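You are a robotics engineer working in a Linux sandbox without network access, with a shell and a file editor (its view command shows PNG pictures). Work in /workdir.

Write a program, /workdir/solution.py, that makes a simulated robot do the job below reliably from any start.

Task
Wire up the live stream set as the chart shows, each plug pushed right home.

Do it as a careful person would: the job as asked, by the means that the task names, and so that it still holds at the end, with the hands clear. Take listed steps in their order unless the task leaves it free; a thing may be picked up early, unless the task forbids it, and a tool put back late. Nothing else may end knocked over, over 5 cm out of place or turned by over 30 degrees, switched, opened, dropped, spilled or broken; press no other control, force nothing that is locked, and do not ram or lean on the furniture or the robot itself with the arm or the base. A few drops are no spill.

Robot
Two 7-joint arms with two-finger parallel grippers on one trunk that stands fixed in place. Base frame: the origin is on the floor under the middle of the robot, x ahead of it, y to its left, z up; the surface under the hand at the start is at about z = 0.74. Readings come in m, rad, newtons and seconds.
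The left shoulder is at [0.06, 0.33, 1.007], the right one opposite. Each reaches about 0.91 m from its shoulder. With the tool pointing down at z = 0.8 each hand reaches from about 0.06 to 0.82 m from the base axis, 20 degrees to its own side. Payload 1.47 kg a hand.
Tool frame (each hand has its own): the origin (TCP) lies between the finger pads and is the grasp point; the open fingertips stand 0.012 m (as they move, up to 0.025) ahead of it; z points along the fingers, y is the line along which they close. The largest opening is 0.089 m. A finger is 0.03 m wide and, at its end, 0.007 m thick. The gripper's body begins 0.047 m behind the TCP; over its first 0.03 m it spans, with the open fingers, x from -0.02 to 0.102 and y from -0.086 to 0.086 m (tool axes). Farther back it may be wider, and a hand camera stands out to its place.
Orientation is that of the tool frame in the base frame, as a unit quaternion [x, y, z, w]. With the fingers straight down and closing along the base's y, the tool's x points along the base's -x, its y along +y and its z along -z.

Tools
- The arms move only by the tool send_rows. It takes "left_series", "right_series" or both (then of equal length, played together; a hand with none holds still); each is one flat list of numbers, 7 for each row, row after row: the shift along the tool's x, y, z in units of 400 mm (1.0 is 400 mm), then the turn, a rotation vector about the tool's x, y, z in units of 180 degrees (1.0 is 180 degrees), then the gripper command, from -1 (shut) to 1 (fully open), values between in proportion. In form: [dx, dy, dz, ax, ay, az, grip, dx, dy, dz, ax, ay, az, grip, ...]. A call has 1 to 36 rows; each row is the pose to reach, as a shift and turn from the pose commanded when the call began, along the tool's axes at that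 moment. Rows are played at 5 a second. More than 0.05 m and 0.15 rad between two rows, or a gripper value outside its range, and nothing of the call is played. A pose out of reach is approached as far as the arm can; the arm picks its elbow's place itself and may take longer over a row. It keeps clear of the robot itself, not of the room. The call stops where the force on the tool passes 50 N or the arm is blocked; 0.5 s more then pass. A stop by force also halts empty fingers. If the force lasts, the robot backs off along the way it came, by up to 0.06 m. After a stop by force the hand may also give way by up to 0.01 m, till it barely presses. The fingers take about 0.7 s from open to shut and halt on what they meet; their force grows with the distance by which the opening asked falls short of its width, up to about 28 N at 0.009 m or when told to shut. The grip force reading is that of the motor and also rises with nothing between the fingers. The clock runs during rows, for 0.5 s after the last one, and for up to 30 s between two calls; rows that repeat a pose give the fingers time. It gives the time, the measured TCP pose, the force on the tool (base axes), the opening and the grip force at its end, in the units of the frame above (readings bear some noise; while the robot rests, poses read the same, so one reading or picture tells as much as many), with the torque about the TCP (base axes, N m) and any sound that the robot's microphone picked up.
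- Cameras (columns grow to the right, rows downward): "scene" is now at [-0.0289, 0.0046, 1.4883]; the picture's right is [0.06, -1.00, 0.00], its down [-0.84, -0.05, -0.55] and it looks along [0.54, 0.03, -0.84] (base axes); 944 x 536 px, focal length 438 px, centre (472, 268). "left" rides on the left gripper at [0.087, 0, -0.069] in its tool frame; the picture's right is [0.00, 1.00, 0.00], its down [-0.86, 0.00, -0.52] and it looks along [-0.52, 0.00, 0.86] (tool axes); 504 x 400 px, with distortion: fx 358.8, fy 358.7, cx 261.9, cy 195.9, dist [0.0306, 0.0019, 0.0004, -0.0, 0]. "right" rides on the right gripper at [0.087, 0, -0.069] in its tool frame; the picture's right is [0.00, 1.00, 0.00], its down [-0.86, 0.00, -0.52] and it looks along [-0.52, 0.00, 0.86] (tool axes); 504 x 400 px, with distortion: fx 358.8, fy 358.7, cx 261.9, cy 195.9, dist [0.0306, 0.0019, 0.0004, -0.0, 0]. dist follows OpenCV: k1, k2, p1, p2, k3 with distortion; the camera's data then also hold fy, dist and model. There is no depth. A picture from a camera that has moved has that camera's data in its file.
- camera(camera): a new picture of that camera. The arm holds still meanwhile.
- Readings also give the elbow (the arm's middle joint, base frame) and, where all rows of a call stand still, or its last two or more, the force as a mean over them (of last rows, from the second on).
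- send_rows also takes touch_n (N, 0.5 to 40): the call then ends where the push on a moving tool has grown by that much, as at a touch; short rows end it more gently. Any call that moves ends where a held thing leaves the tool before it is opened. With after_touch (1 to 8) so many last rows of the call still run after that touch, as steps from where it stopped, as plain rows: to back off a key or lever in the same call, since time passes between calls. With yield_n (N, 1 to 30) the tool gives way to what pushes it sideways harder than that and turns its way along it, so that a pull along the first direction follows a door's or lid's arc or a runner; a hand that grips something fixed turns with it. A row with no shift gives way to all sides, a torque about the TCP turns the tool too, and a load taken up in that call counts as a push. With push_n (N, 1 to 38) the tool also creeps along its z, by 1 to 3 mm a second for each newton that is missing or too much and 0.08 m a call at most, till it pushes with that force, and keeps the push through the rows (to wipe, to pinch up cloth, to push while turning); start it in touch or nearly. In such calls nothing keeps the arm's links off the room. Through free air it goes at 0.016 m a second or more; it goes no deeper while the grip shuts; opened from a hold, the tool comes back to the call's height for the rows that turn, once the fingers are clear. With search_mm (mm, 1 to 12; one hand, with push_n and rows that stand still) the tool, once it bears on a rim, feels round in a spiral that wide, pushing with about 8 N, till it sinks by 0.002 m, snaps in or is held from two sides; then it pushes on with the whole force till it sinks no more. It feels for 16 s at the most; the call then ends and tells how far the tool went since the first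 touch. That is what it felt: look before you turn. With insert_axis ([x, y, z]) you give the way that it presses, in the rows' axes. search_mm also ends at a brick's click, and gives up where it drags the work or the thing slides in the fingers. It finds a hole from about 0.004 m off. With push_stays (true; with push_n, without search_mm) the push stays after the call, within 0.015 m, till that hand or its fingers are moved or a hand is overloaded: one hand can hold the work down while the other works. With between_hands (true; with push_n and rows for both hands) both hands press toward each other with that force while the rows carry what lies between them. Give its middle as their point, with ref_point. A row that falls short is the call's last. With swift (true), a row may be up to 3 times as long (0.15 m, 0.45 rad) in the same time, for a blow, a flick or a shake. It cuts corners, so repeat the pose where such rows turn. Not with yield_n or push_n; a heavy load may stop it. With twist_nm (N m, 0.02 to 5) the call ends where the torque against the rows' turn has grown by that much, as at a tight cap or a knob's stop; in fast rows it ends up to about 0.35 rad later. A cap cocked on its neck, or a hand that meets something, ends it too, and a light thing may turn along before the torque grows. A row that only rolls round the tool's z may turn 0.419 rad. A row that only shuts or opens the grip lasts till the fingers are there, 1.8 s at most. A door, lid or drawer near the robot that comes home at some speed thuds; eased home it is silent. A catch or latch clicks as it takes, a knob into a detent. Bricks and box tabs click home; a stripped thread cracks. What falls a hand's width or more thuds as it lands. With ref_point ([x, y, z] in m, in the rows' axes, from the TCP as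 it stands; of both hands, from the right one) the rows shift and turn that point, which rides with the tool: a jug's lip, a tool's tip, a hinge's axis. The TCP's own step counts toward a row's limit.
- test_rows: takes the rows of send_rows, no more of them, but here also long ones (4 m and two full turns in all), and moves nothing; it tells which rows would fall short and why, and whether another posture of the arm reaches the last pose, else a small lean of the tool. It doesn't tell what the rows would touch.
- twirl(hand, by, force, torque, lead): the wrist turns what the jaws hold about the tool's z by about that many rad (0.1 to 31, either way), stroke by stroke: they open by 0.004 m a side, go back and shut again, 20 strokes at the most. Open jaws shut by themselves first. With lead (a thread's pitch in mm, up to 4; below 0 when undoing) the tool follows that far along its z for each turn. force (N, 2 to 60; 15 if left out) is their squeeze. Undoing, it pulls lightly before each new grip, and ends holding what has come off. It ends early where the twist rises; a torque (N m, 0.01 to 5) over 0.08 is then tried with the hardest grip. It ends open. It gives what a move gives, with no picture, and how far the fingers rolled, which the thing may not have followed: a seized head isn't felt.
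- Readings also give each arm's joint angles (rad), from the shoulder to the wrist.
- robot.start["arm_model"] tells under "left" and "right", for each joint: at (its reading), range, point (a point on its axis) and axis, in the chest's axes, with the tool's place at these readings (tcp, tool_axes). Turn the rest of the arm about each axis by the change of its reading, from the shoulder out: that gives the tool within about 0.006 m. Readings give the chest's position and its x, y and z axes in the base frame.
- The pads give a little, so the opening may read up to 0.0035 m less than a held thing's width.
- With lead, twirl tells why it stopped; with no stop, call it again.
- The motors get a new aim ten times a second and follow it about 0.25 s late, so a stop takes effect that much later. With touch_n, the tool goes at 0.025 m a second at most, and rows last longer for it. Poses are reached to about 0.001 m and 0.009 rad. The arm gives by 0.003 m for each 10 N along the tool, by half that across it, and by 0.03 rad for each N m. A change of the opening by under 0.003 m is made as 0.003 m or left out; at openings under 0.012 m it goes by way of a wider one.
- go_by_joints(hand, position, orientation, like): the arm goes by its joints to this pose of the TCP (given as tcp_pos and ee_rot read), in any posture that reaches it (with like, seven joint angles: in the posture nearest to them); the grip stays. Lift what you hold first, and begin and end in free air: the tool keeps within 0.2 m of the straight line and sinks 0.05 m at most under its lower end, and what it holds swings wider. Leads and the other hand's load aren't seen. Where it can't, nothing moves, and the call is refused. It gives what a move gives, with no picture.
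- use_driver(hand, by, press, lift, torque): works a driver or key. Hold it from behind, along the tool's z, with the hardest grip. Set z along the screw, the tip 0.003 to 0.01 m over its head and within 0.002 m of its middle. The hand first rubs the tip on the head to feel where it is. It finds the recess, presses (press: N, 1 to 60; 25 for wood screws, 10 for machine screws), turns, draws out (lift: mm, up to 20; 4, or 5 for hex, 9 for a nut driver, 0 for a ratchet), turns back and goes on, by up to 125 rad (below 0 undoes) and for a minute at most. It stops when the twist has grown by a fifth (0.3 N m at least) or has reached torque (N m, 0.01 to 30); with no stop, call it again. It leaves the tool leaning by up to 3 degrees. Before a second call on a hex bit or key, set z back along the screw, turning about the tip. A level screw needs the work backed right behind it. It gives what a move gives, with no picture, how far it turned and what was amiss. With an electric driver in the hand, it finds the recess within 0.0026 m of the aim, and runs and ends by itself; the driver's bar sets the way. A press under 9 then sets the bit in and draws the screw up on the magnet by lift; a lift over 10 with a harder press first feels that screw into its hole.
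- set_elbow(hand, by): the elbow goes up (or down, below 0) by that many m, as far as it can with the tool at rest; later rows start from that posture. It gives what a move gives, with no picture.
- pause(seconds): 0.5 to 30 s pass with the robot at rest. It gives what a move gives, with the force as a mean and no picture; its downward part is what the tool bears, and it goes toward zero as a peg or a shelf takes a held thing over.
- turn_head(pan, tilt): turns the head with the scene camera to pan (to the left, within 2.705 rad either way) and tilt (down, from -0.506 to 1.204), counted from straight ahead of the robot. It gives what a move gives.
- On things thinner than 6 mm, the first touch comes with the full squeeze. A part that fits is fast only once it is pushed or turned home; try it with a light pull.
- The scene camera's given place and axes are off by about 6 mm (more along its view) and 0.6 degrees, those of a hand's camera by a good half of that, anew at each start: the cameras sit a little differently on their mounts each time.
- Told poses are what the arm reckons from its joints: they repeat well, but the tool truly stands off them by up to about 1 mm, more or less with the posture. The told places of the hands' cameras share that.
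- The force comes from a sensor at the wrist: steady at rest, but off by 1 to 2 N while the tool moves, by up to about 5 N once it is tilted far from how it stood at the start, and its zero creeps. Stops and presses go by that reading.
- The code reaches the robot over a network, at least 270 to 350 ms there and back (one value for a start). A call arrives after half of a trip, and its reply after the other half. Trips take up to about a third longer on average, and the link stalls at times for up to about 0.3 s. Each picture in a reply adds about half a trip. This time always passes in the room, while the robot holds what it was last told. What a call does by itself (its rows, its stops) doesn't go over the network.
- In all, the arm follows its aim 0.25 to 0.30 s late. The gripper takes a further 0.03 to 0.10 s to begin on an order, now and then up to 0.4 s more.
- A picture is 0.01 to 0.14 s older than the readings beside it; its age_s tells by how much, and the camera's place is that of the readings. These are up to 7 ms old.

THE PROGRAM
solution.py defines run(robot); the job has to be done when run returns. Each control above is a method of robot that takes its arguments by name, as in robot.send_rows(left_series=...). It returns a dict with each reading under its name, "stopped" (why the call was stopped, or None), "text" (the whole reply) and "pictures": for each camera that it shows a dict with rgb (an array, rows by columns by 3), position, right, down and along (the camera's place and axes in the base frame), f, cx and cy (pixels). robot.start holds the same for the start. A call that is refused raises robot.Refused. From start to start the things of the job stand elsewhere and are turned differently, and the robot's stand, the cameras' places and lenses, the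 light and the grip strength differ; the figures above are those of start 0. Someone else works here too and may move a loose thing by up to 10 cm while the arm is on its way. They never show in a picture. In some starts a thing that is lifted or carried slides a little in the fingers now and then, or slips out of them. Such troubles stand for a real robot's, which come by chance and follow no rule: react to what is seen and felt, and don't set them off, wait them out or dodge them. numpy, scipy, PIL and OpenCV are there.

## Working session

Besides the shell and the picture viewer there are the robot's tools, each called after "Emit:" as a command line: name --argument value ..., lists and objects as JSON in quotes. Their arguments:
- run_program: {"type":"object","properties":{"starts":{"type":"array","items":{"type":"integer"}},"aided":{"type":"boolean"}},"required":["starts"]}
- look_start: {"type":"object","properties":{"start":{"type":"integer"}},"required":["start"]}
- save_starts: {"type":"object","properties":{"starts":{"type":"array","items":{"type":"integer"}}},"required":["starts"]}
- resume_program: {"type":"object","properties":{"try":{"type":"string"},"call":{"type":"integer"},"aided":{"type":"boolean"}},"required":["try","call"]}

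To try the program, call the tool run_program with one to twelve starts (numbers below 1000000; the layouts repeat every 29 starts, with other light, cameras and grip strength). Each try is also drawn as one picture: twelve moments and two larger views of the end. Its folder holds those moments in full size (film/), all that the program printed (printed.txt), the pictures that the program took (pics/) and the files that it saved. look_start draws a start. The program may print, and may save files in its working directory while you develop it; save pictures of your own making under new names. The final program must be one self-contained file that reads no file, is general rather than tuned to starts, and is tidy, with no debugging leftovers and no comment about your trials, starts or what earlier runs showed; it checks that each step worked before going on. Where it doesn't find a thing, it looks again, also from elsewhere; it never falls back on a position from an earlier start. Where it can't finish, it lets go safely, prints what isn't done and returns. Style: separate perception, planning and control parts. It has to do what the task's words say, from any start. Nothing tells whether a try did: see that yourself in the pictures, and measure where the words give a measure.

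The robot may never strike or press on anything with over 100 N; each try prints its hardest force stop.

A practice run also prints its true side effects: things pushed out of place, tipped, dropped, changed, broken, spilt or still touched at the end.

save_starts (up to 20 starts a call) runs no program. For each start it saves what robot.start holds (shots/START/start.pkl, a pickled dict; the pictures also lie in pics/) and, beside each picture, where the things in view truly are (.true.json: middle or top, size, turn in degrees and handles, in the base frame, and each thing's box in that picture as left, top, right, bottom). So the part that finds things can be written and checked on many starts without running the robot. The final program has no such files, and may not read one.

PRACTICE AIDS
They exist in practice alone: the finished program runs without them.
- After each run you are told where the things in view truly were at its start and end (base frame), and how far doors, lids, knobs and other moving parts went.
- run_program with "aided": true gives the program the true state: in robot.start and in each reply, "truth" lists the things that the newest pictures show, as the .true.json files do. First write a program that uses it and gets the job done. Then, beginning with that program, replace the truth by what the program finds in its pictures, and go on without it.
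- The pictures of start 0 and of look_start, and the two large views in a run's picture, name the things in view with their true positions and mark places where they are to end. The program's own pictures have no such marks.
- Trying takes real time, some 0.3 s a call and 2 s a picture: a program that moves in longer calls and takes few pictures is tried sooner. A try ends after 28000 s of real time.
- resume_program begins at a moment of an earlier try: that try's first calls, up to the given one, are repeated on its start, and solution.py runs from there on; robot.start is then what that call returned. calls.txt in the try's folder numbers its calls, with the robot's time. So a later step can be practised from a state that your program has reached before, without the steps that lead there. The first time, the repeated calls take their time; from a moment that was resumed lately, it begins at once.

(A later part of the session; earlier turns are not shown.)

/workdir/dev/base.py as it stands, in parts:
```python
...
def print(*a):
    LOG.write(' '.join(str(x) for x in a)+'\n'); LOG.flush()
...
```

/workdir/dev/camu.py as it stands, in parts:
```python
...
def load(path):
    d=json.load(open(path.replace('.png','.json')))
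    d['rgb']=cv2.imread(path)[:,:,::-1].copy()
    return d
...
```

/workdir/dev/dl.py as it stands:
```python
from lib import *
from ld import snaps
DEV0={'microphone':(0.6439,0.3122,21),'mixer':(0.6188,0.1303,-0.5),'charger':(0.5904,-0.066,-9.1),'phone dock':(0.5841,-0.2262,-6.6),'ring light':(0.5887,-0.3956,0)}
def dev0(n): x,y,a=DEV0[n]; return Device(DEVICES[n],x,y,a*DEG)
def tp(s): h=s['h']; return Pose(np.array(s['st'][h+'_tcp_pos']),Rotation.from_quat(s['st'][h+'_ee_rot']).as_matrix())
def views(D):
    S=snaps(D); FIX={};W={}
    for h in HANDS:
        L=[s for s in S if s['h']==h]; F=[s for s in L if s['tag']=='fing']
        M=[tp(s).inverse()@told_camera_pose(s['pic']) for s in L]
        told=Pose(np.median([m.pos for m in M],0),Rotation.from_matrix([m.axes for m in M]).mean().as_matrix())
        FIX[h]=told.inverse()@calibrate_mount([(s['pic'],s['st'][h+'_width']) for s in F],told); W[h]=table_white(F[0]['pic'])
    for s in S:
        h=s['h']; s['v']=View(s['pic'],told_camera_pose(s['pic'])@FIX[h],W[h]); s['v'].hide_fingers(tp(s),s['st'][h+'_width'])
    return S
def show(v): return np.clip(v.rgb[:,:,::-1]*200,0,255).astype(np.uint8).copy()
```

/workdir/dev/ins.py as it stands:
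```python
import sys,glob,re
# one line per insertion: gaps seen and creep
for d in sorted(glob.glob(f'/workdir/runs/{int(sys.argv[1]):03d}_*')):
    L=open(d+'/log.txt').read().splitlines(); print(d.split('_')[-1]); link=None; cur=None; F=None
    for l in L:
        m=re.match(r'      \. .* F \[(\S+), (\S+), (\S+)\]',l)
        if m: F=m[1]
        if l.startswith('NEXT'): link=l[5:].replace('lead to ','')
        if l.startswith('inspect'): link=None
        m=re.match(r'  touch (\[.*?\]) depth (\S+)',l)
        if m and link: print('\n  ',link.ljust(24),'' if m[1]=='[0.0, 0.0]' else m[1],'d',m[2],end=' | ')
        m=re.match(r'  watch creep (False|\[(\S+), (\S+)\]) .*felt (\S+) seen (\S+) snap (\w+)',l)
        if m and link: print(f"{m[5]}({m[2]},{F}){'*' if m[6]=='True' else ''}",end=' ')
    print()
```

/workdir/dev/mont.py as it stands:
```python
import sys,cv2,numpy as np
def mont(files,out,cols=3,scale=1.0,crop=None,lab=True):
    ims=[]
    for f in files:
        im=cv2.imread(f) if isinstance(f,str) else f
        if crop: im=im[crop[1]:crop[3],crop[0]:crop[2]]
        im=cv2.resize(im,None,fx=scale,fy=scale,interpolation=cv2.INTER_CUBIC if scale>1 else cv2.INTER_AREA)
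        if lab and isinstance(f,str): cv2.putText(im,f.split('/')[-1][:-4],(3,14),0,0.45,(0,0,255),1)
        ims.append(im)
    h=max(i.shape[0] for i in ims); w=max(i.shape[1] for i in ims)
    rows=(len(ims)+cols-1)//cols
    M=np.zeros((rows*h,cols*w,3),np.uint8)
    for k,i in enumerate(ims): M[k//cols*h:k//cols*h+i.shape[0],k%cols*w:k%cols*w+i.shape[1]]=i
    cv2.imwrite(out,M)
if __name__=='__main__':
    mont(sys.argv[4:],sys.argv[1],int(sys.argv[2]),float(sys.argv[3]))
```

```bash
cd /workdir && sed -n 1,290p src/p5*.py
```

```text
# =============================================================================
# Control
# =============================================================================

TOOL_IN_HAND = Pose(np.zeros(3), np.diag([-1.0, 1.0, -1.0]))
ROW_UNITS = np.array([0.4] * 3 + [np.pi] * 3)
MAX_ROWS = 36
ARM_STIFFNESS = 3 / MM       # newtons for each metre that the hand is aimed past an obstacle
PUSH_FORCE, MAX_PUSH_FORCE = 11.0, 24.0
HOME_GAP = 0.7 * MM
MAX_SETBACKS = 7             # for one plug


class Setback(Exception):
    """A step didn't work out, and the plug has to be taken up anew."""


class Arm:
    """One arm with its gripper and camera."""

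    def __init__(self, robot, name):
        self.robot, self.name = robot, name
        self.read(robot.start)
        self.aim, self.asked_opening = self.pose, MAX_OPENING
        self.camera_fix = Pose(np.zeros(3), np.eye(3))
        self.white = None
        self.snapped = False

    def read(self, reply):
        axes = Rotation.from_quat(reply[self.name + "_ee_rot"]).as_matrix()
        self.pose = Pose(np.array(reply[self.name + "_tcp_pos"]), axes) @ TOOL_IN_HAND
        self.force = np.array(reply[self.name + "_contact_force"])
        self.opening = reply[self.name + "_width"]

    def series(self, poses):
        start, grip = self.aim @ TOOL_IN_HAND, 2 * self.asked_opening / MAX_OPENING - 1
        rows = [np.r_[start.change_to(pose @ TOOL_IN_HAND) / ROW_UNITS, grip] for pose in poses]
        return {self.name + "_series": np.concatenate(rows).tolist()}

    def can_reach(self, poses):
        path = interpolate(self.name, [self.aim, *poses], 0.5, 1.5)
        return "every row is in reach" in self.robot.test_rows(**self.series(path))

    def play(self, poses, **options):
        """Send poses as rows. Returns why the arm was stopped, or None."""
        while poses:
            within = [np.linalg.norm(self.aim.change_to(pose)[3:]) < 2.6 for pose in poses[:MAX_ROWS]]
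            count = (within + [False]).index(False)
            reply = self.robot.send_rows(**self.series(poses[:count]), **options)
            self.read(reply)
            self.snapped |= "snap" in str(reply.get("heard"))
            trace_reply(self, poses[count - 1], reply)
            if reply["stopped"]:
                self.aim = self.pose
                return reply["stopped"]
            self.aim, poses = poses[count - 1], poses[count:]
        return None

    def move(self, *waypoints, step=0.04, opening=None, settle=1):
        """Go through waypoints in free air. The next move is reckoned from where this one really ends."""
        if opening is not None:
            self.asked_opening = opening
        path = interpolate(self.name, [self.aim, *waypoints], step)
        stopped = self.play(path + path[-1:] * settle)
        if stopped:
            raise Setback(f"the {self.name} hand was stopped: {stopped}")
        if np.linalg.norm(self.pose.pos - self.aim.pos) < 5 * MM:
            self.aim = self.pose

    def feel_through(self, *waypoints, force, step=4 * MM):
        """Go slowly through waypoints, until the hand meets that force. Tells whether it did."""
        return self.play(interpolate(self.name, [self.aim, *waypoints], step), touch_n=force) is not None

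    def grip(self, opening):
        self.asked_opening = opening
        self.play([self.aim] * 3)

    def relax(self):
        """Stop pushing."""
        if np.linalg.norm(self.force) > 3:
            self.play(interpolate(self.name, [self.aim, self.pose], 3 * MM))

    def picture(self):
        return self.robot.camera(camera=self.name)["pictures"][self.name]

    def look(self):
        picture = self.picture()
        view = View(picture, told_camera_pose(picture) @ self.camera_fix, self.white)
        view.hide_fingers(self.pose @ TOOL_IN_HAND, self.opening)
        trace_view(self.name, view, self)
        return view

    def calibrate(self):
        """Find how the camera sits on the hand, by looking at the fingers against the table."""
        for x, y in ((0.40, 0.30), (0.43, 0.20), (0.39, 0.38)):
            shots = []
            for opening in (MAX_OPENING, 0.04):
                self.move(level_hand([x, y * SIDE[self.name], 0.83]), opening=opening, settle=4)
                shots.append((self.picture(), self.opening))
            self.white = table_white(shots[0][0])
            told = (self.pose @ TOOL_IN_HAND).inverse() @ told_camera_pose(shots[-1][0])
            mount = calibrate_mount(shots, told)
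            trace("calibrate", self.name, mount and mm(mount.pos - told.pos), self.white)
            if mount is not None:
                self.camera_fix = told.inverse() @ mount
                return


class Job:
    """The wiring job, with what is known of the set so far."""

    def __init__(self, robot):
        self.robot = robot
        self.arms = {name: Arm(robot, name) for name in HANDS}
        self.devices = {}
        self.gaps = {}               # for each plug that is in its socket, how far it is from home
        self.setbacks = Counter()
        self.doubts = []             # plugs at which something went wrong
        self.scene_fix = np.zeros(6)
        self.scene = None

    @property
    def obstacles(self):
        return list(self.devices.values())

    def seat(self, link):
        return self.devices[link.device].seat(link.label)

    def seated(self, link):
        return Plug(link.lead, link.kind, self.seat(link))

    def empty_links(self, lead):
        return [link for link in CHART if link.lead == lead and link not in self.gaps]

    def unfinished(self):
        return [link for link in CHART if self.gaps.get(link, np.inf) >= HOME_GAP]

    # ---- Getting about

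    def park(self, arm):
        goal = parking_pose(arm.name)
        if np.linalg.norm(arm.pose.pos - goal.pos) > 0.02:
            arm.move(*route(arm.name, arm.aim, goal, self.obstacles), opening=MAX_OPENING, settle=0)

    def travel(self, arm, goal, *beyond, **options):
        self.park(self.arms["left" if arm.name == "right" else "right"])
        arm.move(*route(arm.name, arm.aim, goal, self.obstacles), *beyond, **options)

    def let_go(self, arm):
        arm.relax()
        arm.grip(min(max(arm.opening + 0.012, 0.02), MAX_OPENING))
        arm.move(raised(arm.aim), step=0.02, settle=0)

    def withdraw(self, arm):
        """Leave the wiring slowly, and shed a cord that is felt to hang on the fingers."""
        start = arm.aim
        for twist in (0.0, 0.7, 1.4):
            turned = kept_clear(Pose(start.pos, turn(start.yaw + twist * SIDE[arm.name])), self.obstacles)
            arm.move(turned, opening=MAX_OPENING, settle=4)
            if not arm.feel_through(turned.shifted([min(0.36 - turned.pos[0], 0.0), 0.0, 0.15]), force=4, step=0.02):
                return
            arm.move(turned, opening=0.04)

    # ---- Looking round

    def look_from(self, arm, pose):
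        self.travel(arm, pose, opening=MAX_OPENING)
        return arm.look()

    def look_at_scene(self):
        for arm in self.arms.values():
            self.park(arm)
        picture = self.robot.camera(camera="scene")["pictures"]["scene"]
        self.scene = View(picture, told_camera_pose(picture).nudged(self.scene_fix), table_white(picture))
        trace_view("scene", self.scene, None)

    def overviews(self):
        """Views of the table: first the head's of all of it, then the hands' piece by piece."""
        yield self.scene
        for y in (0.40, 0.14, -0.14, -0.40):
            yield self.look_from(self.arms[hand_for((0.0, y))], level_hand([0.40, y, 0.97]))

    def measure(self, rough):
        """Take a near look at a device. Tells whether it was found."""
        middle = rough.front_point(0.0, 0.0)
        for distance, left in ((0.06, 0.0), (0.08, 0.04), (0.08, -0.04)):
            pose = front_look_pose(middle, rough.yaw / 2, distance, self.obstacles).ahead(0.0, left, 0.01)
            device = measure_device(self.look_from(self.arms[hand_for(middle)], pose), rough, 0.04)
            trace("device", rough.kind.name, dev(rough), dev(device))
            if device is not None:
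                self.devices[device.kind.name] = device
                return True
        return False

    def survey(self, names):
        """Find these devices, wherever they stand now."""
        missing = set(names)
        for view in self.overviews():
            rough = {name: device for name, device in find_devices(view).items() if name in missing}
            self.devices.update(rough)
            missing -= {name for name, device in rough.items() if self.measure(device)}
            if view is self.scene and len(rough) == len(DEVICES) and not missing:
                self.scene_fix += scene_correction(view, rough, self.devices)
                trace("scene fix", mm(self.scene_fix[:3]), deg(self.scene_fix[3:]))
            if not missing:
                return
        raise Setback("not found: " + ", ".join(sorted(missing)))

    def look_round(self):
        """Take a new picture of the whole table, and find again any device that has been moved."""
        before = self.scene
        self.look_at_scene()
        moved = [name for name, device in self.devices.items() if has_moved(before, self.scene, device)]
        if moved:
            self.survey(moved)

    # ---- Choosing a plug

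    def loose_plugs(self, view, lead):
        """The plugs of a lead that a view shows outside the sockets, by the link that each is to make."""
        links = self.empty_links(lead)
        matches = find_plugs(view, lead, {link.kind for link in links}, (0.50, 0.0), (0.26, 0.66), 2 * MM)
        matches.sort(key=lambda match: 0.1 * self.doubt(match[1]) - match[0])
        trace("  loose", lead, [(round(score, 2), plug.kind.name, mm(plug.middle[:2]), deg(plug.pose.yaw)) for score, plug in matches[:len(links) + 1]])
        return pair_up(links, [plug for score, plug in matches if score > 0.55], self.devices)

    def doubt(self, plug):
        return sum(other.lead == plug.lead and np.linalg.norm(other.middle - plug.middle) < 0.02
                   for other in self.doubts)

    def reluctance(self, link, loose, view):
        """Why not to take a plug next: it has given trouble, it is hemmed in, or its cord would bury others."""
        mate = next(other for other in CHART if other.lead == link.lead and other != link)
        buried = burying(self.seated(link), loose.get(mate, self.seated(mate)), loose.values())
        out_of_turn = 0.0 if mate in self.gaps else 0.5 if CHART.index(link) < CHART.index(mate) else 1.2
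        hemmed_in = min(crowding(view, loose[link]) / 0.04, 1.0)
        trace("  rank", link, "buried %.2f" % buried, "hemmed %.2f" % hemmed_in)
        return 3 * (self.setbacks[link] // 2) + 4 * hemmed_in + 2 * buried + out_of_turn + 0.02 * CHART.index(link)

    def choose_plug(self, links):
        """The loose plug to go on with, and its link."""
        self.look_round()
        for view in self.overviews():
            for device in self.obstacles:
                view.hide_device(device, 4 * MM)
            for link, gap in self.gaps.items():
                view.hide(self.seated(link).at(self.seat(link).ahead(-gap)).corners(4 * MM))
            loose = {link: plug for lead in sorted({link.lead for link in links})
                     for link, plug in self.loose_plugs(view, lead) if link in links}
            if loose:
                link = min(loose, key=lambda link: self.reluctance(link, loose, view))
                return link, loose[link]
        raise Setback("no loose plug is in sight")

    # ---- Picking it up

    def look_about(self, arm, place, offsets):
        return [self.look_from(arm, plug_look_pose(place, offset, self.obstacles)) for offset in offsets]

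    def examine(self, arm, rough):
        """Look at a plug from three sides. Returns it, and the views."""
        kinds = {link.kind for link in self.empty_links(rough.lead)}
        views = self.look_about(arm, rough.middle, PLUG_LOOKS[:1])
        near = [plug for _, plug in find_plugs(views[0], rough.lead, kinds, rough.middle, (0.02, 0.02), 1 * MM)
                if np.linalg.norm(plug.middle - rough.middle) < 0.03]
        if not near:
            raise Setback("the plug isn't where it was seen")
        views += self.look_about(arm, near[0].middle, PLUG_LOOKS[1:])
        plug = measure_plug(views, near[0], kinds)
        if plug is None:
            raise Setback("the views of the plug don't agree")
        trace("  examined", plug.kind.name, mm(plug.middle), deg(plug.pose.yaw), "rough off", mm(rough.middle - plug.middle))
        return plug, views

    def arms_for(self, link):
        return sorted(self.arms.values(), key=lambda arm: arm.name != hand_for(self.seat(link).pos))

    def plan_firm_grasp(self, link, plug, cords):
        """An arm and a grasp with which a plug can be taken and pushed home, or None."""
        seat = self.seat(link)
        for lean in LEANS:
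            for grasp, arm in product(firm_grasps(plug, cords, self.obstacles, lean), self.arms_for(link)):
                if arm.can_reach([raised(grasp.pose), grasp.pose, raised(grasp.hand_at(seat)),
                                  *map(grasp.hand_at, rocked_poses(link.kind, seat))]):
                    return arm, grasp
        return None

    def plan_laying_out(self, link, plug, cords):
        """An arm, a grasp and a place with which a plug can be moved to where it is easier to take, or None."""
        for grasp in loose_grasps(plug, cords, self.obstacles):
```

```bash
cd /workdir && sed -n 290,570p src/p5*.py; cat dev/hooks.py dev/build.py dev/lib.py dev/ld2.py
```

```text
        for grasp in loose_grasps(plug, cords, self.obstacles):
            places = resting_places(self.scene, plug, grasp, self.seat(link), self.obstacles)
            for place, arm in product(places[:9:4], self.arms_for(link)):
                goal = grasp.hand_at(place)
                if clearance(goal, 0.03, self.obstacles) > 5 * MM and arm.can_reach([grasp.pose, goal]):
                    return arm, grasp, place
        return None

    def close_on(self, arm, grasp):
        self.travel(arm, grasp.pose.shifted(0.025 * UP), opening=grasp.opening, settle=2)
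        arm.feel_through(grasp.pose, force=6)
        if arm.pose.pos[2] - grasp.pose.pos[2] > 2 * MM:
            raise Setback("the fingers came down on something")
        arm.grip(0.0)
        trace("  width", mm(arm.opening), "z", mm(arm.pose.pos[2] - grasp.pose.pos[2]))
        if arm.opening < 1 * MM:
            raise Setback("the fingers shut on nothing")

    def pick_up(self, arm, plug, grasp):
        """Take a plug firmly. Returns the grasp as it has turned out."""
        self.close_on(arm, grasp)
        if abs(arm.opening - plug.kind.width) > 1 * MM:
            raise Setback("the fingers didn't shut on the plug alone")
        expected = (arm.pose @ grasp.hold).shifted(UP * (grasp.pose.pos[2] - arm.pose.pos[2]))
        held = measure_held(arm.look(), plug.at(expected))
        if held is None:
            raise Setback("the plug isn't seen between the fingers")
        return replace(grasp, hold=arm.pose.inverse() @ held.pose)

    def put_down(self, arm, grasp, place):
        goal = grasp.hand_at(place)
        goal = Pose(np.r_[goal.pos[:2], TABLE_Z + FINGER_LENGTH + 3 * MM], goal.axes)
        self.travel(arm, goal.shifted(0.015 * UP), step=0.025)
        arm.feel_through(goal, force=4)
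        self.let_go(arm)

    def lay_out(self, arm, link, plug, views):
        """Move a plug that can't be taken firmly as it lies: by its body if that is free, else by its cord."""
        cords = cord_tops(views, plug, 0.06)
        plan = self.plan_laying_out(link, plug, cords)
        if plan is None or not plan[1].free:
            views = views + self.look_about(arm, plug.pose.to_outer([-0.10, 0.0, 0.0]), PLUG_LOOKS)
            cords = cord_tops(views, plug, 0.14)
            plan = self.plan_laying_out(link, plug, cords)
        if plan is None:
            raise Setback("no hand can take the plug")
        arm, grasp, place = plan
        trace_grasp(link, arm, plug, grasp, place, cords)
        self.close_on(arm, grasp)
        self.put_down(arm, grasp, place)

    # ---- Plugging it in

    def sight_socket(self, arm, link, grasp):
        """Carry the plug to its socket, and measure the device from beside it, where the fingers hide little."""
        for left in (0.05, -0.05, 0.07):
            before = self.seat(link).ahead(-link.kind.pin_length - 0.02, left * SIDE[arm.name])
            self.travel(arm, kept_clear(raised(grasp.hand_at(before)), self.obstacles), step=0.03)
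            view, known = arm.look(), self.devices[link.device]
            device = measure_device(view, known, 0.11)
            trace("  sight", dev(known), dev(device))
            if device is not None:
                self.devices[link.device] = device
                if np.hypot(device.x - known.x, device.y - known.y) < 0.015:
                    return view
        raise Setback("the socket isn't where it was seen")

    def check_hold(self, arm, link, grasp, view):
        expected = self.seated(link).at(arm.pose @ grasp.hold)
        held = measure_held(view, expected)
        if held is None or abs(arm.opening - link.kind.width) > 1 * MM:
            raise Setback("the plug has slipped")
        if np.linalg.norm(held.middle - expected.middle) > 2 * MM or abs(expected.pose.change_to(held.pose)[4]) > 5 * DEG:
            raise Setback("the plug has slid in the fingers")

    def felt_gap(self, arm, link, grasp):
        return -self.seat(link).to_inner((arm.pose @ grasp.hold).pos)[0]

    def watch_gap(self, arm, link, grasp, reference):
        """Look how far the held plug is from home. The reference is a view and the device as it stood in it."""
        view, (earlier, device) = arm.look(), reference
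        creep = front_creep(earlier, view, device, link.label)
        if creep is not None:
            device = replace(device, x=device.x + creep[0], y=device.y + creep[1])
        else:
            device, _ = refine_front(view, self.devices[link.device], (4 * MM, 2.5 * MM), 1 * DEG)
        self.devices[link.device] = device or self.devices[link.device]
        felt = self.felt_gap(arm, link, grasp)
        seen = measure_gap(view, self.seated(link), felt)
        trace("  watch creep", creep is not None and mm(creep[:2]), dev(device), "felt", mm(felt), "seen", seen and mm(seen), "snap", arm.snapped)
        return felt if seen is None else seen

    def push(self, arm, link, grasp, advance, swings):
        force = -arm.force @ self.seat(link).axes[:, 0]
        load = np.clip(PUSH_FORCE - force, 0.0, PUSH_FORCE) / ARM_STIFFNESS
        advance = min(advance, (MAX_PUSH_FORCE - force) / ARM_STIFFNESS if force > PUSH_FORCE else advance)
        poses = stroke(link.kind, arm.aim @ grasp.hold, load, advance, swings)
        if arm.play([grasp.hand_at(pose) for pose in poses]):
            raise Setback("the push was stopped")

    def work_home(self, arm, link, grasp, earlier):
        """Rock and push the held plug on until it snaps home or gains no more. Returns the gap that is left."""
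        kind, reference, idle = link.kind, (earlier, self.devices[link.device]), 0
        gap, progress = self.felt_gap(arm, link, grasp), 4 * MM if kind.is_round else 1 * MM
        for _ in range(10):
            self.push(arm, link, grasp, np.clip(progress, 0.0, max(gap, 0.0)) + 0.8 * MM, 3)
            if arm.snapped:
                self.push(arm, link, grasp, 0.8 * MM, 1)
                return min(self.watch_gap(arm, link, grasp, reference), 0.0)
            before, gap = gap, self.watch_gap(arm, link, grasp, reference)
            progress = before - gap
            idle = idle + 1 if progress < 0.35 * MM else 0
            if idle >= (4 if has_entered(kind, gap) else 2) or gap < -6 * MM:
                break
        return gap

    def plug_in(self, arm, link, grasp):
        kind = link.kind
        self.check_hold(arm, link, grasp, self.sight_socket(arm, link, grasp))
        for attempt, offset in enumerate(AIM_OFFSETS):
            far, near, close, home = (grasp.hand_at(self.seat(link).ahead(-gap, *offset))
                                      for gap in (*(kind.pin_length + np.array([13, 6, 3]) * MM), 0.0))
            arm.move(*([raised(far)] if attempt == 0 else []), far, near, step=0.02, settle=2)
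            view = arm.look()
            self.check_hold(arm, link, grasp, view)
            arm.snapped = False
            arm.feel_through(close, home, force=6)
            gap = self.felt_gap(arm, link, grasp)
            trace("  touch", mm(offset), "depth", mm(kind.pin_length - gap), "at", mm(self.seat(link).to_inner((arm.pose @ grasp.hold).pos)))
            if gap < kind.pin_length - 1.5 * MM or kind is USB_C:
                gap = self.work_home(arm, link, grasp, view)
            if has_entered(kind, gap):
                self.gaps[link] = max(gap, 0.0)
                self.let_go(arm)
                return
        raise Setback("the plug doesn't find the socket")

    def lay_aside(self, arm, link, grasp):
        """Put a plug that is still in the fingers back on the table."""
        if arm.opening > 6 * MM:
            arm.move(arm.aim.shifted(-0.015 * heading(arm.aim.yaw)), step=5 * MM, settle=0)
            places = resting_places(self.scene, self.seated(link), grasp, self.seat(link), self.obstacles)
            self.put_down(arm, grasp, places[0] if places else grasp.pose @ grasp.hold)

    def connect(self, link, rough):
        """Take a loose plug to its socket."""
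        looker = self.arms[hand_for(self.seat(link).pos + rough.middle)]
        plug, views = self.examine(looker, rough)
        if plug.kind is not link.kind:
            link = next(other for other in self.empty_links(link.lead) if other.kind is plug.kind)
        cords = cord_tops(views, plug, 0.06)
        plan = self.plan_firm_grasp(link, plug, cords)
        if plan is None:
            self.lay_out(looker, link, plug, views)
            raise Setback("the plug had to be laid out first")
        arm, grasp = plan
        trace_grasp(link, arm, plug, grasp, None, cords)
        grasp = self.pick_up(arm, plug, grasp)
        try:
            self.plug_in(arm, link, grasp)
        except Setback:
            self.lay_aside(arm, link, grasp)
            raise

    # ---- Checking

    def inspect(self, link):
        """Look how far a plug is in its socket, and note it."""
        for distance, left in ((0.03, 0.0), (0.04, 0.04), (0.04, -0.04)):
            seat = self.seat(link)
            pose = front_look_pose(seat.ahead(0.0, left).pos, seat.yaw, distance, self.obstacles)
            view = self.look_from(self.arms[hand_for(seat.pos)], pose)
            device = measure_device(view, self.devices[link.device], 0.03)
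            trace("inspect", link, dev(self.devices[link.device]), dev(device))
            if device is None:
                continue
            self.devices[link.device] = device
            gaps = (measure_gap(view, self.seated(link), expected)
                    for expected in (self.gaps[link], *np.arange(0.0, link.kind.pin_length, 4 * MM)))
            gap = next((gap for gap in gaps if gap is not None), None)
            if gap is not None:
                self.gaps[link] = max(gap, 0.0)
                return
        if device is None:
            raise Setback("the socket can't be seen")
        del self.gaps[link]

    def press_again(self, link):
        """Grip a plug that is partly in its socket, and work it home."""
        self.inspect(link)
        if self.gaps.get(link, 0.0) < HOME_GAP:
            return
        arm, plug = self.arms_for(link)[0], self.seat(link).ahead(-self.gaps[link])
        for lean in LEANS:
            grasp = socket_grasp(link.kind, plug, lean)
            if arm.can_reach([grasp.hand_at(pose) for pose in rocked_poses(link.kind, self.seat(link))]):
                break
        self.close_on(arm, grasp)
        arm.snapped = False
        self.gaps[link] = max(self.work_home(arm, link, grasp, arm.look()), 0.0)
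        self.let_go(arm)

    # ---- The whole job

    def attempt(self, links, action, *arguments):
        """Do a step for some links and return its result. After a setback, count it and free the hands."""
        try:
            return action(*arguments)
        except Setback as setback:
            trace("SETBACK", [str(link) for link in links], setback)
            self.setbacks.update(links)
            self.free_hands()
        return None

    def free_hands(self):
        for arm in self.arms.values():
            if arm.pose.pos[2] < TRAVEL_Z - 5 * MM or arm.asked_opening == 0.0:
                self.let_go(arm)
            if arm.asked_opening < MAX_OPENING:
                self.withdraw(arm)

    def step(self, links):
        """Bring one of these links nearer to being made."""
        started = [link for link in links if link in self.gaps]
        if started:
            self.setbacks[started[0]] += 1
            self.attempt([], self.press_again, started[0])
            return
        choice = self.attempt(links, self.choose_plug, links)
        if choice is not None:
            link, plug = choice
            trace("NEXT", link)
            self.attempt([link], self.connect, link, plug)
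            self.doubts.append(plug)

    def prepare(self):
        self.robot.turn_head(pan=0.0, tilt=0.9)
        for arm in self.arms.values():
            arm.move(level_hand([0.38, 0.30 * SIDE[arm.name], 0.98]), settle=0)
        for arm in self.arms.values():
            arm.calibrate()
        self.look_at_scene()
        self.survey(DEVICES)

    def stand_clear(self):
        self.free_hands()
        for arm in self.arms.values():
            self.park(arm)

    def do(self):
        self.prepare()
        checked = False
        while True:
            links = [link for link in self.unfinished() if self.setbacks[link] < MAX_SETBACKS]
            if links:
                self.step(links)
                checked = False
            elif checked:
                return
            else:
                self.attempt([], self.look_round)
                for link in sorted(self.gaps, key=lambda link: -self.seat(link).pos[1]):
                    self.attempt([link], self.inspect, link)
                checked = True


def run(robot):
    job = Job(robot)
    for stage in (job.do, job.stand_clear):
        try:
            stage()
        except (Setback, robot.Refused) as trouble:
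            print("Stopped:", trouble)
    for link in job.unfinished():
        print("Not done:", link)


# ---- dev hooks
import pickle as _pickle, time as _time
np.set_printoptions(suppress=True, linewidth=200)
_LOG = {'f': None, 'n': 0, 't': 0.0, 'truth': None}
def mm(v): return np.round(np.asarray(v, float) * 1000, 1).tolist()
def deg(v): return np.round(np.asarray(v, float) / DEG, 1).tolist()
def dev(d): return None if d is None else (mm(d.x), mm(d.y), deg(d.yaw))
def trace(*a):
    if _LOG['f'] is None: _LOG['f'] = open('log.txt', 'w')
    _LOG['f'].write(' '.join(str(x) for x in a) + '\n'); _LOG['f'].flush()
def trace_reply(arm, goal, reply):
    _LOG['t'] = reply['time']
    extra = [(k, v) for k, v in reply.items() if not k.startswith(('left', 'right', 'chest', 'head', 'text', 'pict', 'time', 'truth', 'stops')) and v is not None]
    extra += [(k, v) for k, v in reply.items() if 'reach' in k]
    e = goal.change_to(arm.pose)
    trace('      .', arm.name[0], reply['time'], mm(arm.pose.pos), deg(hand_angles(arm.name, arm.pose)), 'err', mm(e[:3]), deg(np.linalg.norm(e[3:])), 'F', np.round(arm.force @ arm.pose.axes, 1).tolist(), 'w', mm(arm.opening), str(extra)[:130] if extra else '')
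def trace_view(name, view, arm):
    _LOG['n'] += 1
    trace('      view', _LOG['n'], name)
    rgb = np.clip(view.rgb * 150, 0, 255).round().astype(np.uint8)
    _pickle.dump(dict(name=name, png=cv2.imencode('.png', rgb)[1], pos=view.pose.pos, axes=view.pose.axes, focal=view.focal, centre=view.centre, dist=view.distortion,
                      hand=arm and (arm.pose.pos, arm.pose.axes), opening=arm and arm.opening), open('view_%03d.pkl' % _LOG['n'], 'wb'))
def trace_grasp(link, arm, plug, grasp, place, cords):
    trace('  grasp', link, arm.name, 'firm' if grasp.firm else 'LOOSE' if grasp.free else 'BLOCKED', 'cost %.1f' % grasp.cost, 'open', mm(grasp.opening), 'angles', deg(hand_angles(arm.name, grasp.pose)), 'hold', mm(grasp.hold.pos), 'place', place and mm(place.pos))
    _pickle.dump(dict(lead=plug.lead, kind=plug.kind.name, plug=(plug.pose.pos, plug.pose.axes), hand=(grasp.pose.pos, grasp.pose.axes), opening=grasp.opening, cords=np.vstack(list(cords.values()))), open('grasp_%03d.pkl' % _LOG['n'], 'wb'))
import sys,glob,re
src=''.join(open(f).read() for f in sorted(glob.glob('/workdir/src/p*.py')))
if len(sys.argv)>1 and sys.argv[1]=='final':
    src=''.join(l for l in src.splitlines(True) if not re.match(r'\s*trace(_\w+)?\(',l))
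else:
    src+=open('/workdir/dev/hooks.py').read()
compile(src,'solution.py','exec')
open('/workdir/solution.py','w').write(src); print(len(src.splitlines()),'lines')
import glob,sys,pickle,time,json
sys.path.insert(0,'/workdir/dev')
from mont import mont
for f in sorted(glob.glob('/workdir/src/p*.py'))+['/workdir/dev/hooks.py']: exec(compile(open(f).read(),f,'exec'))
np.set_printoptions(suppress=True,precision=4,linewidth=200)
def trace(*a): print(*a)
KINDS={k.name:k for k in (JACK,MINI_JACK,BARREL,USB_A,USB_C)}
def rd(r): return sorted(glob.glob(f'/workdir/runs/{int(r):03d}_*'))[0]
def lv(r,n):
    d=pickle.load(open(f'{rd(r)}/view_{n:03d}.pkl','rb'))
    pic=dict(rgb=cv2.imdecode(d['png'],1),f=d['focal'][0],fy=d['focal'][1],cx=d['centre'][0],cy=d['centre'][1],dist=d['dist'])
    v=View(pic,Pose(d['pos'],d['axes']),np.float32(150)); v.name=d['name']
    if d['hand'] is not None:
        v.hand=Pose(*d['hand']); v.opening=d['opening']; v.hide_fingers(v.hand@TOOL_IN_HAND,v.opening)
    return v
def show(v): return np.ascontiguousarray(np.clip(v.rgb[:,:,::-1]*200,0,255).astype(np.uint8))
from lib import *
import re
def rdir(r,s): return f'/workdir/runs/{int(r):03d}_start{s}'
def lv2(r,s,n):
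    d=pickle.load(open(f'{rdir(r,s)}/view_{n:03d}.pkl','rb'))
    pic=dict(rgb=cv2.imdecode(d['png'],1),f=d['focal'][0],fy=d['focal'][1],cx=d['centre'][0],cy=d['centre'][1],dist=d['dist'])
    v=View(pic,Pose(d['pos'],d['axes']),np.float32(150)); v.name=d['name']
    if d['hand'] is not None:
        v.hand=Pose(*d['hand']); v.opening=d['opening']; v.hide_fingers(v.hand@TOOL_IN_HAND,v.opening)
    return v
def devices_of(r,s):
    D={}
    for l in open(rdir(r,s)+'/log.txt'):
        m=re.match(r'device (.*?) \(.*\((.*), (.*), (.*)\)$',l)
        if m and m[1] not in D: D[m[1]]=Device(DEVICES[m[1]],float(m[2])*MM,float(m[3])*MM,float(m[4])*DEG)
    return D
```

View /workdir/start0/pics/000_scene.png

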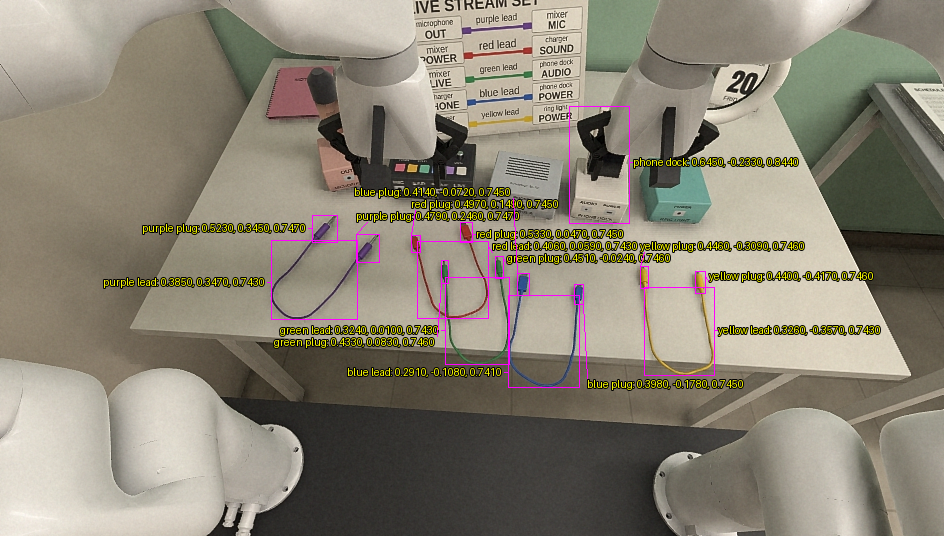

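```bash
cd /workdir && ls runs | tail -12; ls runs/017_start1 | head -20; python3 dev/ins.py 17 | head -130
```

```text
013_start29
014_start58
015_start0
016_start0
017_start0
017_start1
017_start2
017_start3
017_start4
017_start5
017_start7
017_start8
calls.txt
film
film.png
grasp_010.pkl
grasp_026.pkl
grasp_035.pkl
grasp_043.pkl
grasp_051.pkl
grasp_068.pkl
grasp_080.pkl
grasp_088.pkl
grasp_093.pkl
grasp_102.pkl
grasp_133.pkl
grasp_137.pkl
grasp_141.pkl
grasp_145.pkl
grasp_149.pkl
grasp_153.pkl
grasp_157.pkl
start0

   purple mixer MIC          d 18.6 | 7.3(-0.0,-7.1) 0.3(0.1,-7.8)* 
   purple microphone OUT     d 14.7 | 11.6(None,-6.1) 9.0(None,-11.4) 4.3(None,-9.9) -0.2(None,-10.7)* 
   yellow charger LAMP       d 4.3 | 3.8(0.9,-9.2) 0.2(0.5,-11.3)* 
   yellow ring light POWER   d 5.5 | -0.7(0.5,-9.8)* 
   blue charger PHONE        d 4.0 | 2.3(0.3,-6.9) 1.1(0.2,-11.9) -0.4(0.2,-11.9) -1.6(0.5,-11.7)* 
   blue phone dock POWER     d 1.9 | 2.2(0.4,-8.2) -0.7(0.0,-9.4)* 
   red charger SOUND         d 4.1 | 2.7(-0.0,-5.1) -1.1(0.1,-10.6)* 
   green mixer LIVE          d 6.9 | 4.3(-0.7,-9.6) 2.0(-0.1,-9.8) -0.7(0.7,-9.7)* 
   red mixer POWER           d 1.0 | 4.0(0.1,-8.9) 3.3(0.2,-13.2) 0.4(0.5,-10.9)* 
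   green phone dock AUDIO    d 8.2 | 4.8(0.8,-5.4) 3.1(0.5,-6.5) 2.0(1.8,-8.1) 1.0(2.7,-6.3) 0.2(4.0,-6.1) -2.6(None,-4.2) -8.0(None,-6.2)* 
start1

   blue charger PHONE        d 0.6 | 
   blue charger PHONE       [0.0, 1.5] d 0.8 | 
   blue charger PHONE       [0.0, -1.5] d 1.2 | 
   blue charger PHONE       [1.5, 0.0] d 1.2 | 
   blue charger PHONE       [-1.5, 0.0] d 0.7 | 
   blue charger PHONE       [0.0, 3.0] d 1.1 | 
   blue charger PHONE       [1.8, 1.8] d 1.2 | 
   blue charger PHONE       [-1.8, 1.8] d 2.9 | 1.8(0.5,-2.4) -1.8(3.1,-6.6)* 
   blue phone dock POWER     d -0.1 | 3.5(0.3,-3.5) -0.5(0.5,-11.5)* 
   yellow charger LAMP       d 4.7 | -1.0(0.3,-9.4)* 
   yellow ring light POWER   d 5.9 | -0.2(0.6,-13.1)* 
   purple mixer MIC          d 14.7 | 14.3(2.6,-7.0) 11.0(3.9,-4.4) 9.4(7.5,-6.7) 9.0(10.8,-5.7) 7.7(None,-4.2) 5.1(None,-5.3) 2.8(None,-8.0) 0.7(None,-6.9) -1.5(None,-6.8)* 
   purple microphone OUT     d 12.2 | 15.1(2.1,-4.7) 10.7(None,-9.5) 6.7(None,-11.2) 3.4(None,-10.6) 0.8(None,-14.9)* 
   green phone dock AUDIO    d 9.6 | -1.0(-0.6,-6.4)* 
   red charger SOUND         d 4.8 | 2.0(0.4,-8.4) -1.7(0.6,-10.6)* 
   green mixer LIVE          d 7.0 | 3.3(2.3,-5.3) 2.0(5.8,-7.7) 2.2(9.3,-4.9) 2.6(12.7,-5.4) 4.5(None,-6.1) 5.1(None,-2.6) 
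start2

   purple mixer MIC          d 2.4 | 19.1(0.1,-0.7) 9.6(0.1,-9.3) -0.8(0.6,-14.6)* 
   purple microphone OUT     d 18.5 | 7.3(None,-9.2) 3.6(None,-8.4) 0.6(None,-16.0)* 
   green mixer LIVE          d 9.3 | -0.7(-0.3,-13.4)* 
   red charger SOUND         d 4.5 | 1.7(0.6,-6.7) -1.2(1.7,-7.8)* 
   blue charger PHONE        d 3.4 | 2.8(0.3,-9.7) 1.7(0.3,-12.4) -1.0(0.2,-10.6)* 
   blue phone dock POWER     d -0.8 | 4.2(0.4,-6.4) 0.1(0.4,-12.4)* 
   yellow charger LAMP       d 4.7 | 1.5(-0.0,-10.0) -1.1(-0.1,-13.9)* 
   yellow ring light POWER   d 4.8 | -0.9(0.1,-8.2)* 
   red mixer POWER           d 0.2 | 3.6(0.1,-8.1) 1.9(0.7,-11.7) -1.2(1.4,-13.1)* 
   green phone dock AUDIO    d 6.9 | 3.7(0.4,-10.1) 2.9(0.7,-11.6) 0.3(1.1,-11.1) -2.2(0.9,-10.9)* 
start3

   blue charger PHONE        d 0.8 | 
   blue charger PHONE       [0.0, 1.5] d 3.5 | 2.9(0.4,-6.7) 1.5(1.9,-9.7) -1.8(2.9,-10.3)* 
   blue phone dock POWER     d 2.7 | 2.9(0.3,-7.5) 1.7(0.6,-11.5) 0.7(1.3,-11.4) -0.2(2.5,-11.9) -1.5(3.2,-11.4)* 
   yellow charger LAMP       d 3.7 | 2.1(-0.1,-6.8) -0.7(1.1,-11.4)* 
   yellow ring light POWER   d 4.7 | 2.7(0.1,-11.8) -1.1(0.2,-12.7)* 
   purple mixer MIC          d 14.9 | 11.3(0.1,-4.4) 7.2(0.0,-7.1) 1.0(0.3,-8.6) -0.2(0.1,-13.3)* 
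   purple microphone OUT     d 13.2 | 12.9(None,-6.2) 10.9(None,-10.6) 9.4(None,-9.3) 7.4(None,-7.8) 5.7(None,-8.3) 3.9(None,-7.3) 2.6(None,-6.3) 0.3(None,-9.6)* 
   red charger SOUND         d 1.2 | 
   red charger SOUND        [0.0, 1.5] d 1.2 | 
   red charger SOUND        [0.0, -1.5] d 2.1 | 3.2(-0.0,-8.5) 1.8(-0.0,-14.1) -0.6(0.1,-13.2) -2.1(0.2,-12.4)* 
   red mixer POWER           d -1.0 | 3.5(0.1,-4.1) -0.5(0.1,-13.7)* 
   green mixer LIVE          d 10.7 | -0.4(None,-9.1)* 
   green phone dock AUDIO    d 11.2 | -1.3(1.1,-8.6)* 
start4

   purple mixer MIC          d 14.0 | 10.8(0.6,-5.6) 5.2(0.9,-8.7) -0.2(1.0,-11.7)* 
   purple microphone OUT     d 14.2 | 11.1(None,-6.3) 8.1(None,-12.1) 2.8(None,-7.2) -0.1(None,-11.0)* 
   yellow ring light POWER   d 3.7 | 3.2(0.5,-12.9) -0.7(0.9,-13.0)* 
   yellow charger LAMP       d 5.0 | 0.8(0.4,-5.6) -0.6(0.5,-12.9)* 
   blue phone dock POWER     d 0.5 | 4.0(0.4,-7.2) 2.4(-0.0,-11.7) 1.5(1.0,-14.9) -1.2(1.7,-12.2)* 
   green phone dock AUDIO    d 7.3 | None(0.8,-9.6) 0.2(0.8,-7.7) -1.6(1.0,-10.5)* 
   green mixer LIVE          d 6.1 | 4.3(0.1,-5.7) 2.8(1.9,-11.7) 2.1(4.3,-6.1) 2.3(9.3,-3.6) 4.4(None,-1.7) 4.9(None,-1.6) 5.2(None,-2.8) 
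   red mixer POWER           d 0.3 | 2.5(0.5,-6.6) -0.8(1.7,-9.9)* 
   red charger SOUND         d 4.3 | 2.4(0.4,-4.7) 0.9(1.9,-8.0) -0.4(3.3,-2.3) -0.6(7.2,-6.5)* 
   blue charger PHONE        d 4.1 | 1.7(-0.2,-6.8) 0.3(0.6,-8.3) -2.0(2.1,-8.9)* 
start5

   purple mixer MIC          d 18.6 | 5.8(0.2,-7.2) -0.6(0.4,-12.8)* 
   purple microphone OUT     d 11.9 | 13.4(None,-4.6) 9.8(None,-13.0) 8.4(None,-13.0) 6.9(None,-10.2) 4.9(None,-7.8) 3.4(None,-8.2) 1.4(None,-10.8)* 
   green mixer LIVE          d 6.5 | 3.8(0.3,-7.1) 1.1(2.8,-5.4) -2.1(5.1,-6.9)* 
   red charger SOUND         d 1.1 | 
   red charger SOUND        [0.0, 1.5] d 0.7 | 
   red charger SOUND        [0.0, -1.5] d 1.8 | 3.0(0.1,-5.9) 0.5(1.6,-10.9) -2.3(2.3,-9.2)* 
   red mixer POWER           d 2.4 | 2.6(0.1,-10.4) 1.2(0.2,-10.7) -0.4(0.4,-12.6)* 
   yellow charger LAMP       d 5.0 | -1.4(1.1,-9.4)* 
   blue charger PHONE        d 3.1 | 4.1(0.4,-8.1) 2.7(0.5,-10.3) 1.6(0.4,-11.8) 0.2(1.1,-10.5) -1.7(1.6,-11.6)* 
   green phone dock AUDIO    d 2.7 | 6.9(0.4,-6.4) 4.9(3.1,-10.8) 6.4(8.7,-7.9) 5.5(None,-3.5) 5.4(None,-6.3) 5.4(None,-3.2) 5.5(None,-3.6) 5.7(None,-3.9) 
   blue phone dock POWER     d 1.0 | 4.0(2.0,-8.6) 3.8(None,-7.8) 4.1(7.3,-8.5) 
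   blue phone dock POWER    [0.0, 1.5] d 0.2 | 4.7(4.0,-5.8) 3.0(None,-3.6) -2.1(None,-3.9) -5.6(None,-4.0) -8.6(None,-3.2) 
   yellow ring light POWER   d 5.1 | 0.1(0.5,-12.7)* 
start7

   purple mixer MIC          d 21.2 | 4.1(0.8,-5.6) -1.2(1.2,-12.2)* 
   purple microphone OUT     d 15.7 | 10.5(None,-6.4) 4.8(None,-7.6) -0.0(None,-13.4)* 
   red charger SOUND         d 5.4 | 1.1(0.6,-6.2) -1.4(0.8,-12.8)* 
   blue phone dock POWER     d 1.5 | 2.9(0.3,-8.5) 0.7(1.1,-11.2) -1.1(1.5,-12.8)* 
   blue charger PHONE        d 3.9 | 1.8(0.1,-6.1) -0.2(1.0,-10.2) -2.4(2.0,-9.3)* 
   yellow charger LAMP       d 4.5 | -0.2(0.2,-12.3)* 
   yellow ring light POWER   d 4.8 | -1.1(0.6,-7.3)* 
   green phone dock AUDIO    d 10.3 | 2.1(1.6,-7.0) -1.7(2.7,-9.3)* 
   red mixer POWER           d -0.1 | 2.4(-0.1,-6.8) -1.0(0.1,-11.1)* 
   green mixer LIVE          d 10.5 | -0.3(None,-7.5)* 
start8

   purple mixer MIC          d 15.1 | 10.6(0.3,-5.8) 5.2(0.7,-8.8) -0.3(1.1,-10.6)* 
   purple microphone OUT     d 20.6 | 4.9(0.5,-7.9) -0.5(None,-9.4)* 
   green mixer LIVE          d 6.7 | 5.0(0.6,-8.6) 3.4(2.4,-8.8) 2.8(4.5,-7.3) 2.0(6.2,-7.2) 1.8(10.2,-5.3) 2.0(12.9,-5.8) 2.7(None,-6.2) 3.8(None,-6.7) 
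   green phone dock AUDIO    d 9.7 | 1.8(0.6,-8.2) -2.0(1.4,-10.5)* 
   red charger SOUND         d 3.5 | 3.8(1.9,-4.0) 2.8(5.2,-4.7) 2.3(8.3,-3.9) 0.9(None,-2.3) 0.8(None,-2.2) 0.6(None,-2.1) 0.8(None,1.8) 1.4(None,1.7) 
   yellow charger LAMP       d 5.9 | -0.9(2.1,-5.3)* 
   yellow ring light POWER   d 3.8 | 1.9(0.4,-12.1) -0.0(0.2,-14.5)* 
   blue phone dock POWER     d 1.8 | 3.0(0.2,-10.9) 1.0(0.4,-11.3) -0.6(0.5,-14.5)* 
   red mixer POWER           d 0.9 | 3.8(0.6,-5.9) 2.4(2.1,-7.1) 2.4(None,-9.0) 2.0(None,-5.9) 1.0(None,-6.1) -0.2(None,-7.7)* 
   blue charger PHONE        d 1.4 | 
   blue charger PHONE       [0.0, 1.5] d 1.3 | 
   blue charger PHONE       [0.0, -1.5] d 1.4 | 
   blue charger PHONE       [1.5, 0.0] d 1.4 | 
   blue charger PHONE       [-1.5, 0.0] d 1.5 | None(0.9,-7.5) 7.0(2.4,-7.7) 
   blue charger PHONE       [0.0, 3.0] d 1.5 | 1.8(0.7,-8.2) 1.4(None,-9.7) 1.9(None,-6.9) 1.6(None,-7.7) 1.6(None,-9.3) 1.6(None,-9.4) 
```

```bash
cd /workdir && cp -r src src_run017 && ls shots | tr '\n' ' '; python3 - <<'E'
import json,glob
t=json.load(open(glob.glob('/workdir/shots/1/pics/*scene*.true.json')[0]))
print(type(t))
for x in (t if isinstance(t,list) else t['things']): print(str(x)[:260])
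E
cat dev/vg.py dev/vv.py; sed -n 1,25p dev/t16.py
```

```text
0 1 10 11 12 13 14 15 16 17 18 19 2 20 21 22 23 24 25 26 27 28 29 3 4 5 58 6 7 8 87 9 <class 'dict'>
{'name': 'purple lead', 'centre': [0.533, 0.426, 0.743], 'corners': [[0.512, 0.489, 0.742], [0.465, 0.42, 0.742], [0.584, 0.333, 0.747], [0.639, 0.425, 0.747]], 'top_z': 0.748, 'box': [316, 244, 378, 290]}
{'name': 'purple plug', 'centre': [0.67, 0.407, 0.747], 'size': [0.015, 0.015, 0.076], 'yaw': -121.0, 'tilt': 90, 'foot_top_z': [0.74, 0.755]}
{'name': 'purple plug', 'centre': [0.614, 0.314, 0.747], 'size': [0.015, 0.015, 0.076], 'yaw': -121.0, 'tilt': 90, 'foot_top_z': [0.74, 0.755], 'box': [377, 239, 397, 256]}
{'name': 'red lead', 'centre': [0.495, 0.146, 0.743], 'corners': [[0.59, 0.202, 0.745], [0.435, 0.182, 0.742], [0.438, 0.106, 0.742], [0.589, 0.094, 0.745]], 'top_z': 0.745, 'box': [417, 257, 463, 310]}
{'name': 'red plug', 'centre': [0.61, 0.202, 0.745], 'size': [0.014, 0.01, 0.044], 'yaw': -88.0, 'tilt': 90, 'foot_top_z': [0.74, 0.749], 'box': [422, 246, 428, 257]}
{'name': 'red plug', 'centre': [0.613, 0.094, 0.745], 'size': [0.018, 0.01, 0.051], 'yaw': -88.0, 'tilt': 90, 'foot_top_z': [0.74, 0.75], 'box': [459, 246, 466, 260]}
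{'name': 'green lead', 'centre': [0.454, 0.107, 0.745], 'corners': [[0.551, 0.16, 0.746], [0.388, 0.14, 0.744], [0.393, 0.072, 0.743], [0.548, 0.05, 0.747]], 'top_z': 0.747, 'box': [429, 269, 476, 327]}
{'name': 'green plug', 'centre': [0.575, 0.162, 0.746], 'size': [0.012, 0.012, 0.052], 'yaw': -87.0, 'tilt': 90, 'foot_top_z': [0.739, 0.753], 'box': [435, 255, 440, 269]}
{'name': 'green plug', 'centre': [0.572, 0.049, 0.746], 'size': [0.012, 0.012, 0.052], 'yaw': -93.0, 'tilt': 89, 'foot_top_z': [0.739, 0.753], 'box': [474, 258, 480, 273]}
{'name': 'blue lead', 'centre': [0.479, -0.006, 0.743], 'corners': [[0.449, 0.056, 0.742], [0.41, -0.017, 0.742], [0.549, -0.091, 0.745], [0.585, 0.008, 0.745]], 'top_z': 0.745, 'box': [469, 263, 528, 321]}
{'name': 'blue plug', 'centre': [0.607, 0.0, 0.745], 'size': [0.018, 0.01, 0.051], 'yaw': -107.0, 'tilt': 90, 'foot_top_z': [0.74, 0.75], 'box': [491, 250, 500, 263]}
{'name': 'blue plug', 'centre': [0.568, -0.099, 0.745], 'size': [0.014, 0.01, 0.044], 'yaw': -113.0, 'tilt': 90, 'foot_top_z': [0.74, 0.749], 'box': [527, 264, 535, 276]}
{'name': 'yellow lead', 'centre': [0.385, -0.268, 0.741], 'corners': [[0.343, -0.213, 0.739], [0.322, -0.296, 0.736], [0.461, -0.345, 0.746], [0.49, -0.243, 0.746]], 'top_z': 0.747, 'box': [577, 298, 630, 366]}
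{'name': 'yellow plug', 'centre': [0.512, -0.249, 0.746], 'size': [0.013, 0.013, 0.05], 'yaw': -106.0, 'tilt': 90, 'foot_top_z': [0.739, 0.754], 'box': [585, 283, 592, 299]}
{'name': 'yellow plug', 'centre': [0.483, -0.352, 0.746], 'size': [0.013, 0.013, 0.05], 'yaw': -106.0, 'tilt': 90, 'foot_top_z': [0.74, 0.753], 'box': [627, 295, 634, 311]}
{'name': 'ring light', 'centre': [0.745, -0.354, 0.929], 'size': [0.194, 0.13, 0.378], 'yaw': -94.0, 'tilt': 0, 'foot_top_z': [0.74, 1.118], 'box': [595, 153, 686, 248]}
from lib import *
def grasp_pics(r,n):
    g=pickle.load(open(f'{rd(r)}/grasp_{n:03d}.pkl','rb')); hand=Pose(*g['hand']); ims=[]
    plug=Plug(g['lead'],KINDS[g['kind']],Pose(*g['plug']))
    for k in (n-2,n-1,n):
        v=lv(r,k); im=show(v)
        for side in (1,-1):
            q=hand.to_outer(np.array([[-15,0,0],[15,0,0],[15,7,0],[-15,7,0]])*MM*[1,side,1]+[0,side*g['opening']/2,-FINGER_LENGTH])
            cv2.polylines(im,[v.project(q).round().astype(np.int32)],True,(0,0,0),1)
        c=v.project(plug.middle).astype(int); im=np.pad(im,((150,150),(150,150),(0,0)))[c[1]+30:c[1]+270,c[0]+30:c[0]+270]
        ims.append(cv2.resize(im[::-1,::-1],(400,400)))
    m=np.full((400,400,3),255,np.uint8); P=lambda p:((plug.middle-p)[...,[1,0]]*4000+200).astype(np.int32)
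    for c in g['cords']:
        h=(c[2]-TABLE_Z)/0.03; x,y=P(c); m[max(y-2,0):y+2,max(x-2,0):x+2]=(255*max(1-h,0),0,255*min(h,1))
    cv2.polylines(m,[cv2.convexHull(P(plug.corners(0)))],True,(0,160,0),1)
    for side in (1,-1):
        q=hand.to_outer(np.array([[-15,0,0],[15,0,0],[15,7,0],[-15,7,0]])*MM*[1,side,1]+[0,side*g['opening']/2,-FINGER_LENGTH]); cv2.polylines(m,[P(q)],True,(0,0,0),1)
    return ims+[m]
if __name__=='__main__':
    r=sys.argv[1]; mont(sum([grasp_pics(r,int(n)) for n in sys.argv[2:]],[]),'../v/a.png',4,0.85)
from lib import *
r=sys.argv[1]; ims=[]
for n in sys.argv[2:]:
    v=lv(r,int(n)); im=show(v); im=np.ascontiguousarray(im[130:410,220:724] if v.name=='scene' else im[::-1,::-1]); cv2.putText(im,n,(5,20),0,0.7,(0,0,255),2); ims.append(im)
mont(ims,'../v/b.png',min(3,len(ims)),1.0)
from lib import *
from dl import dev0
```

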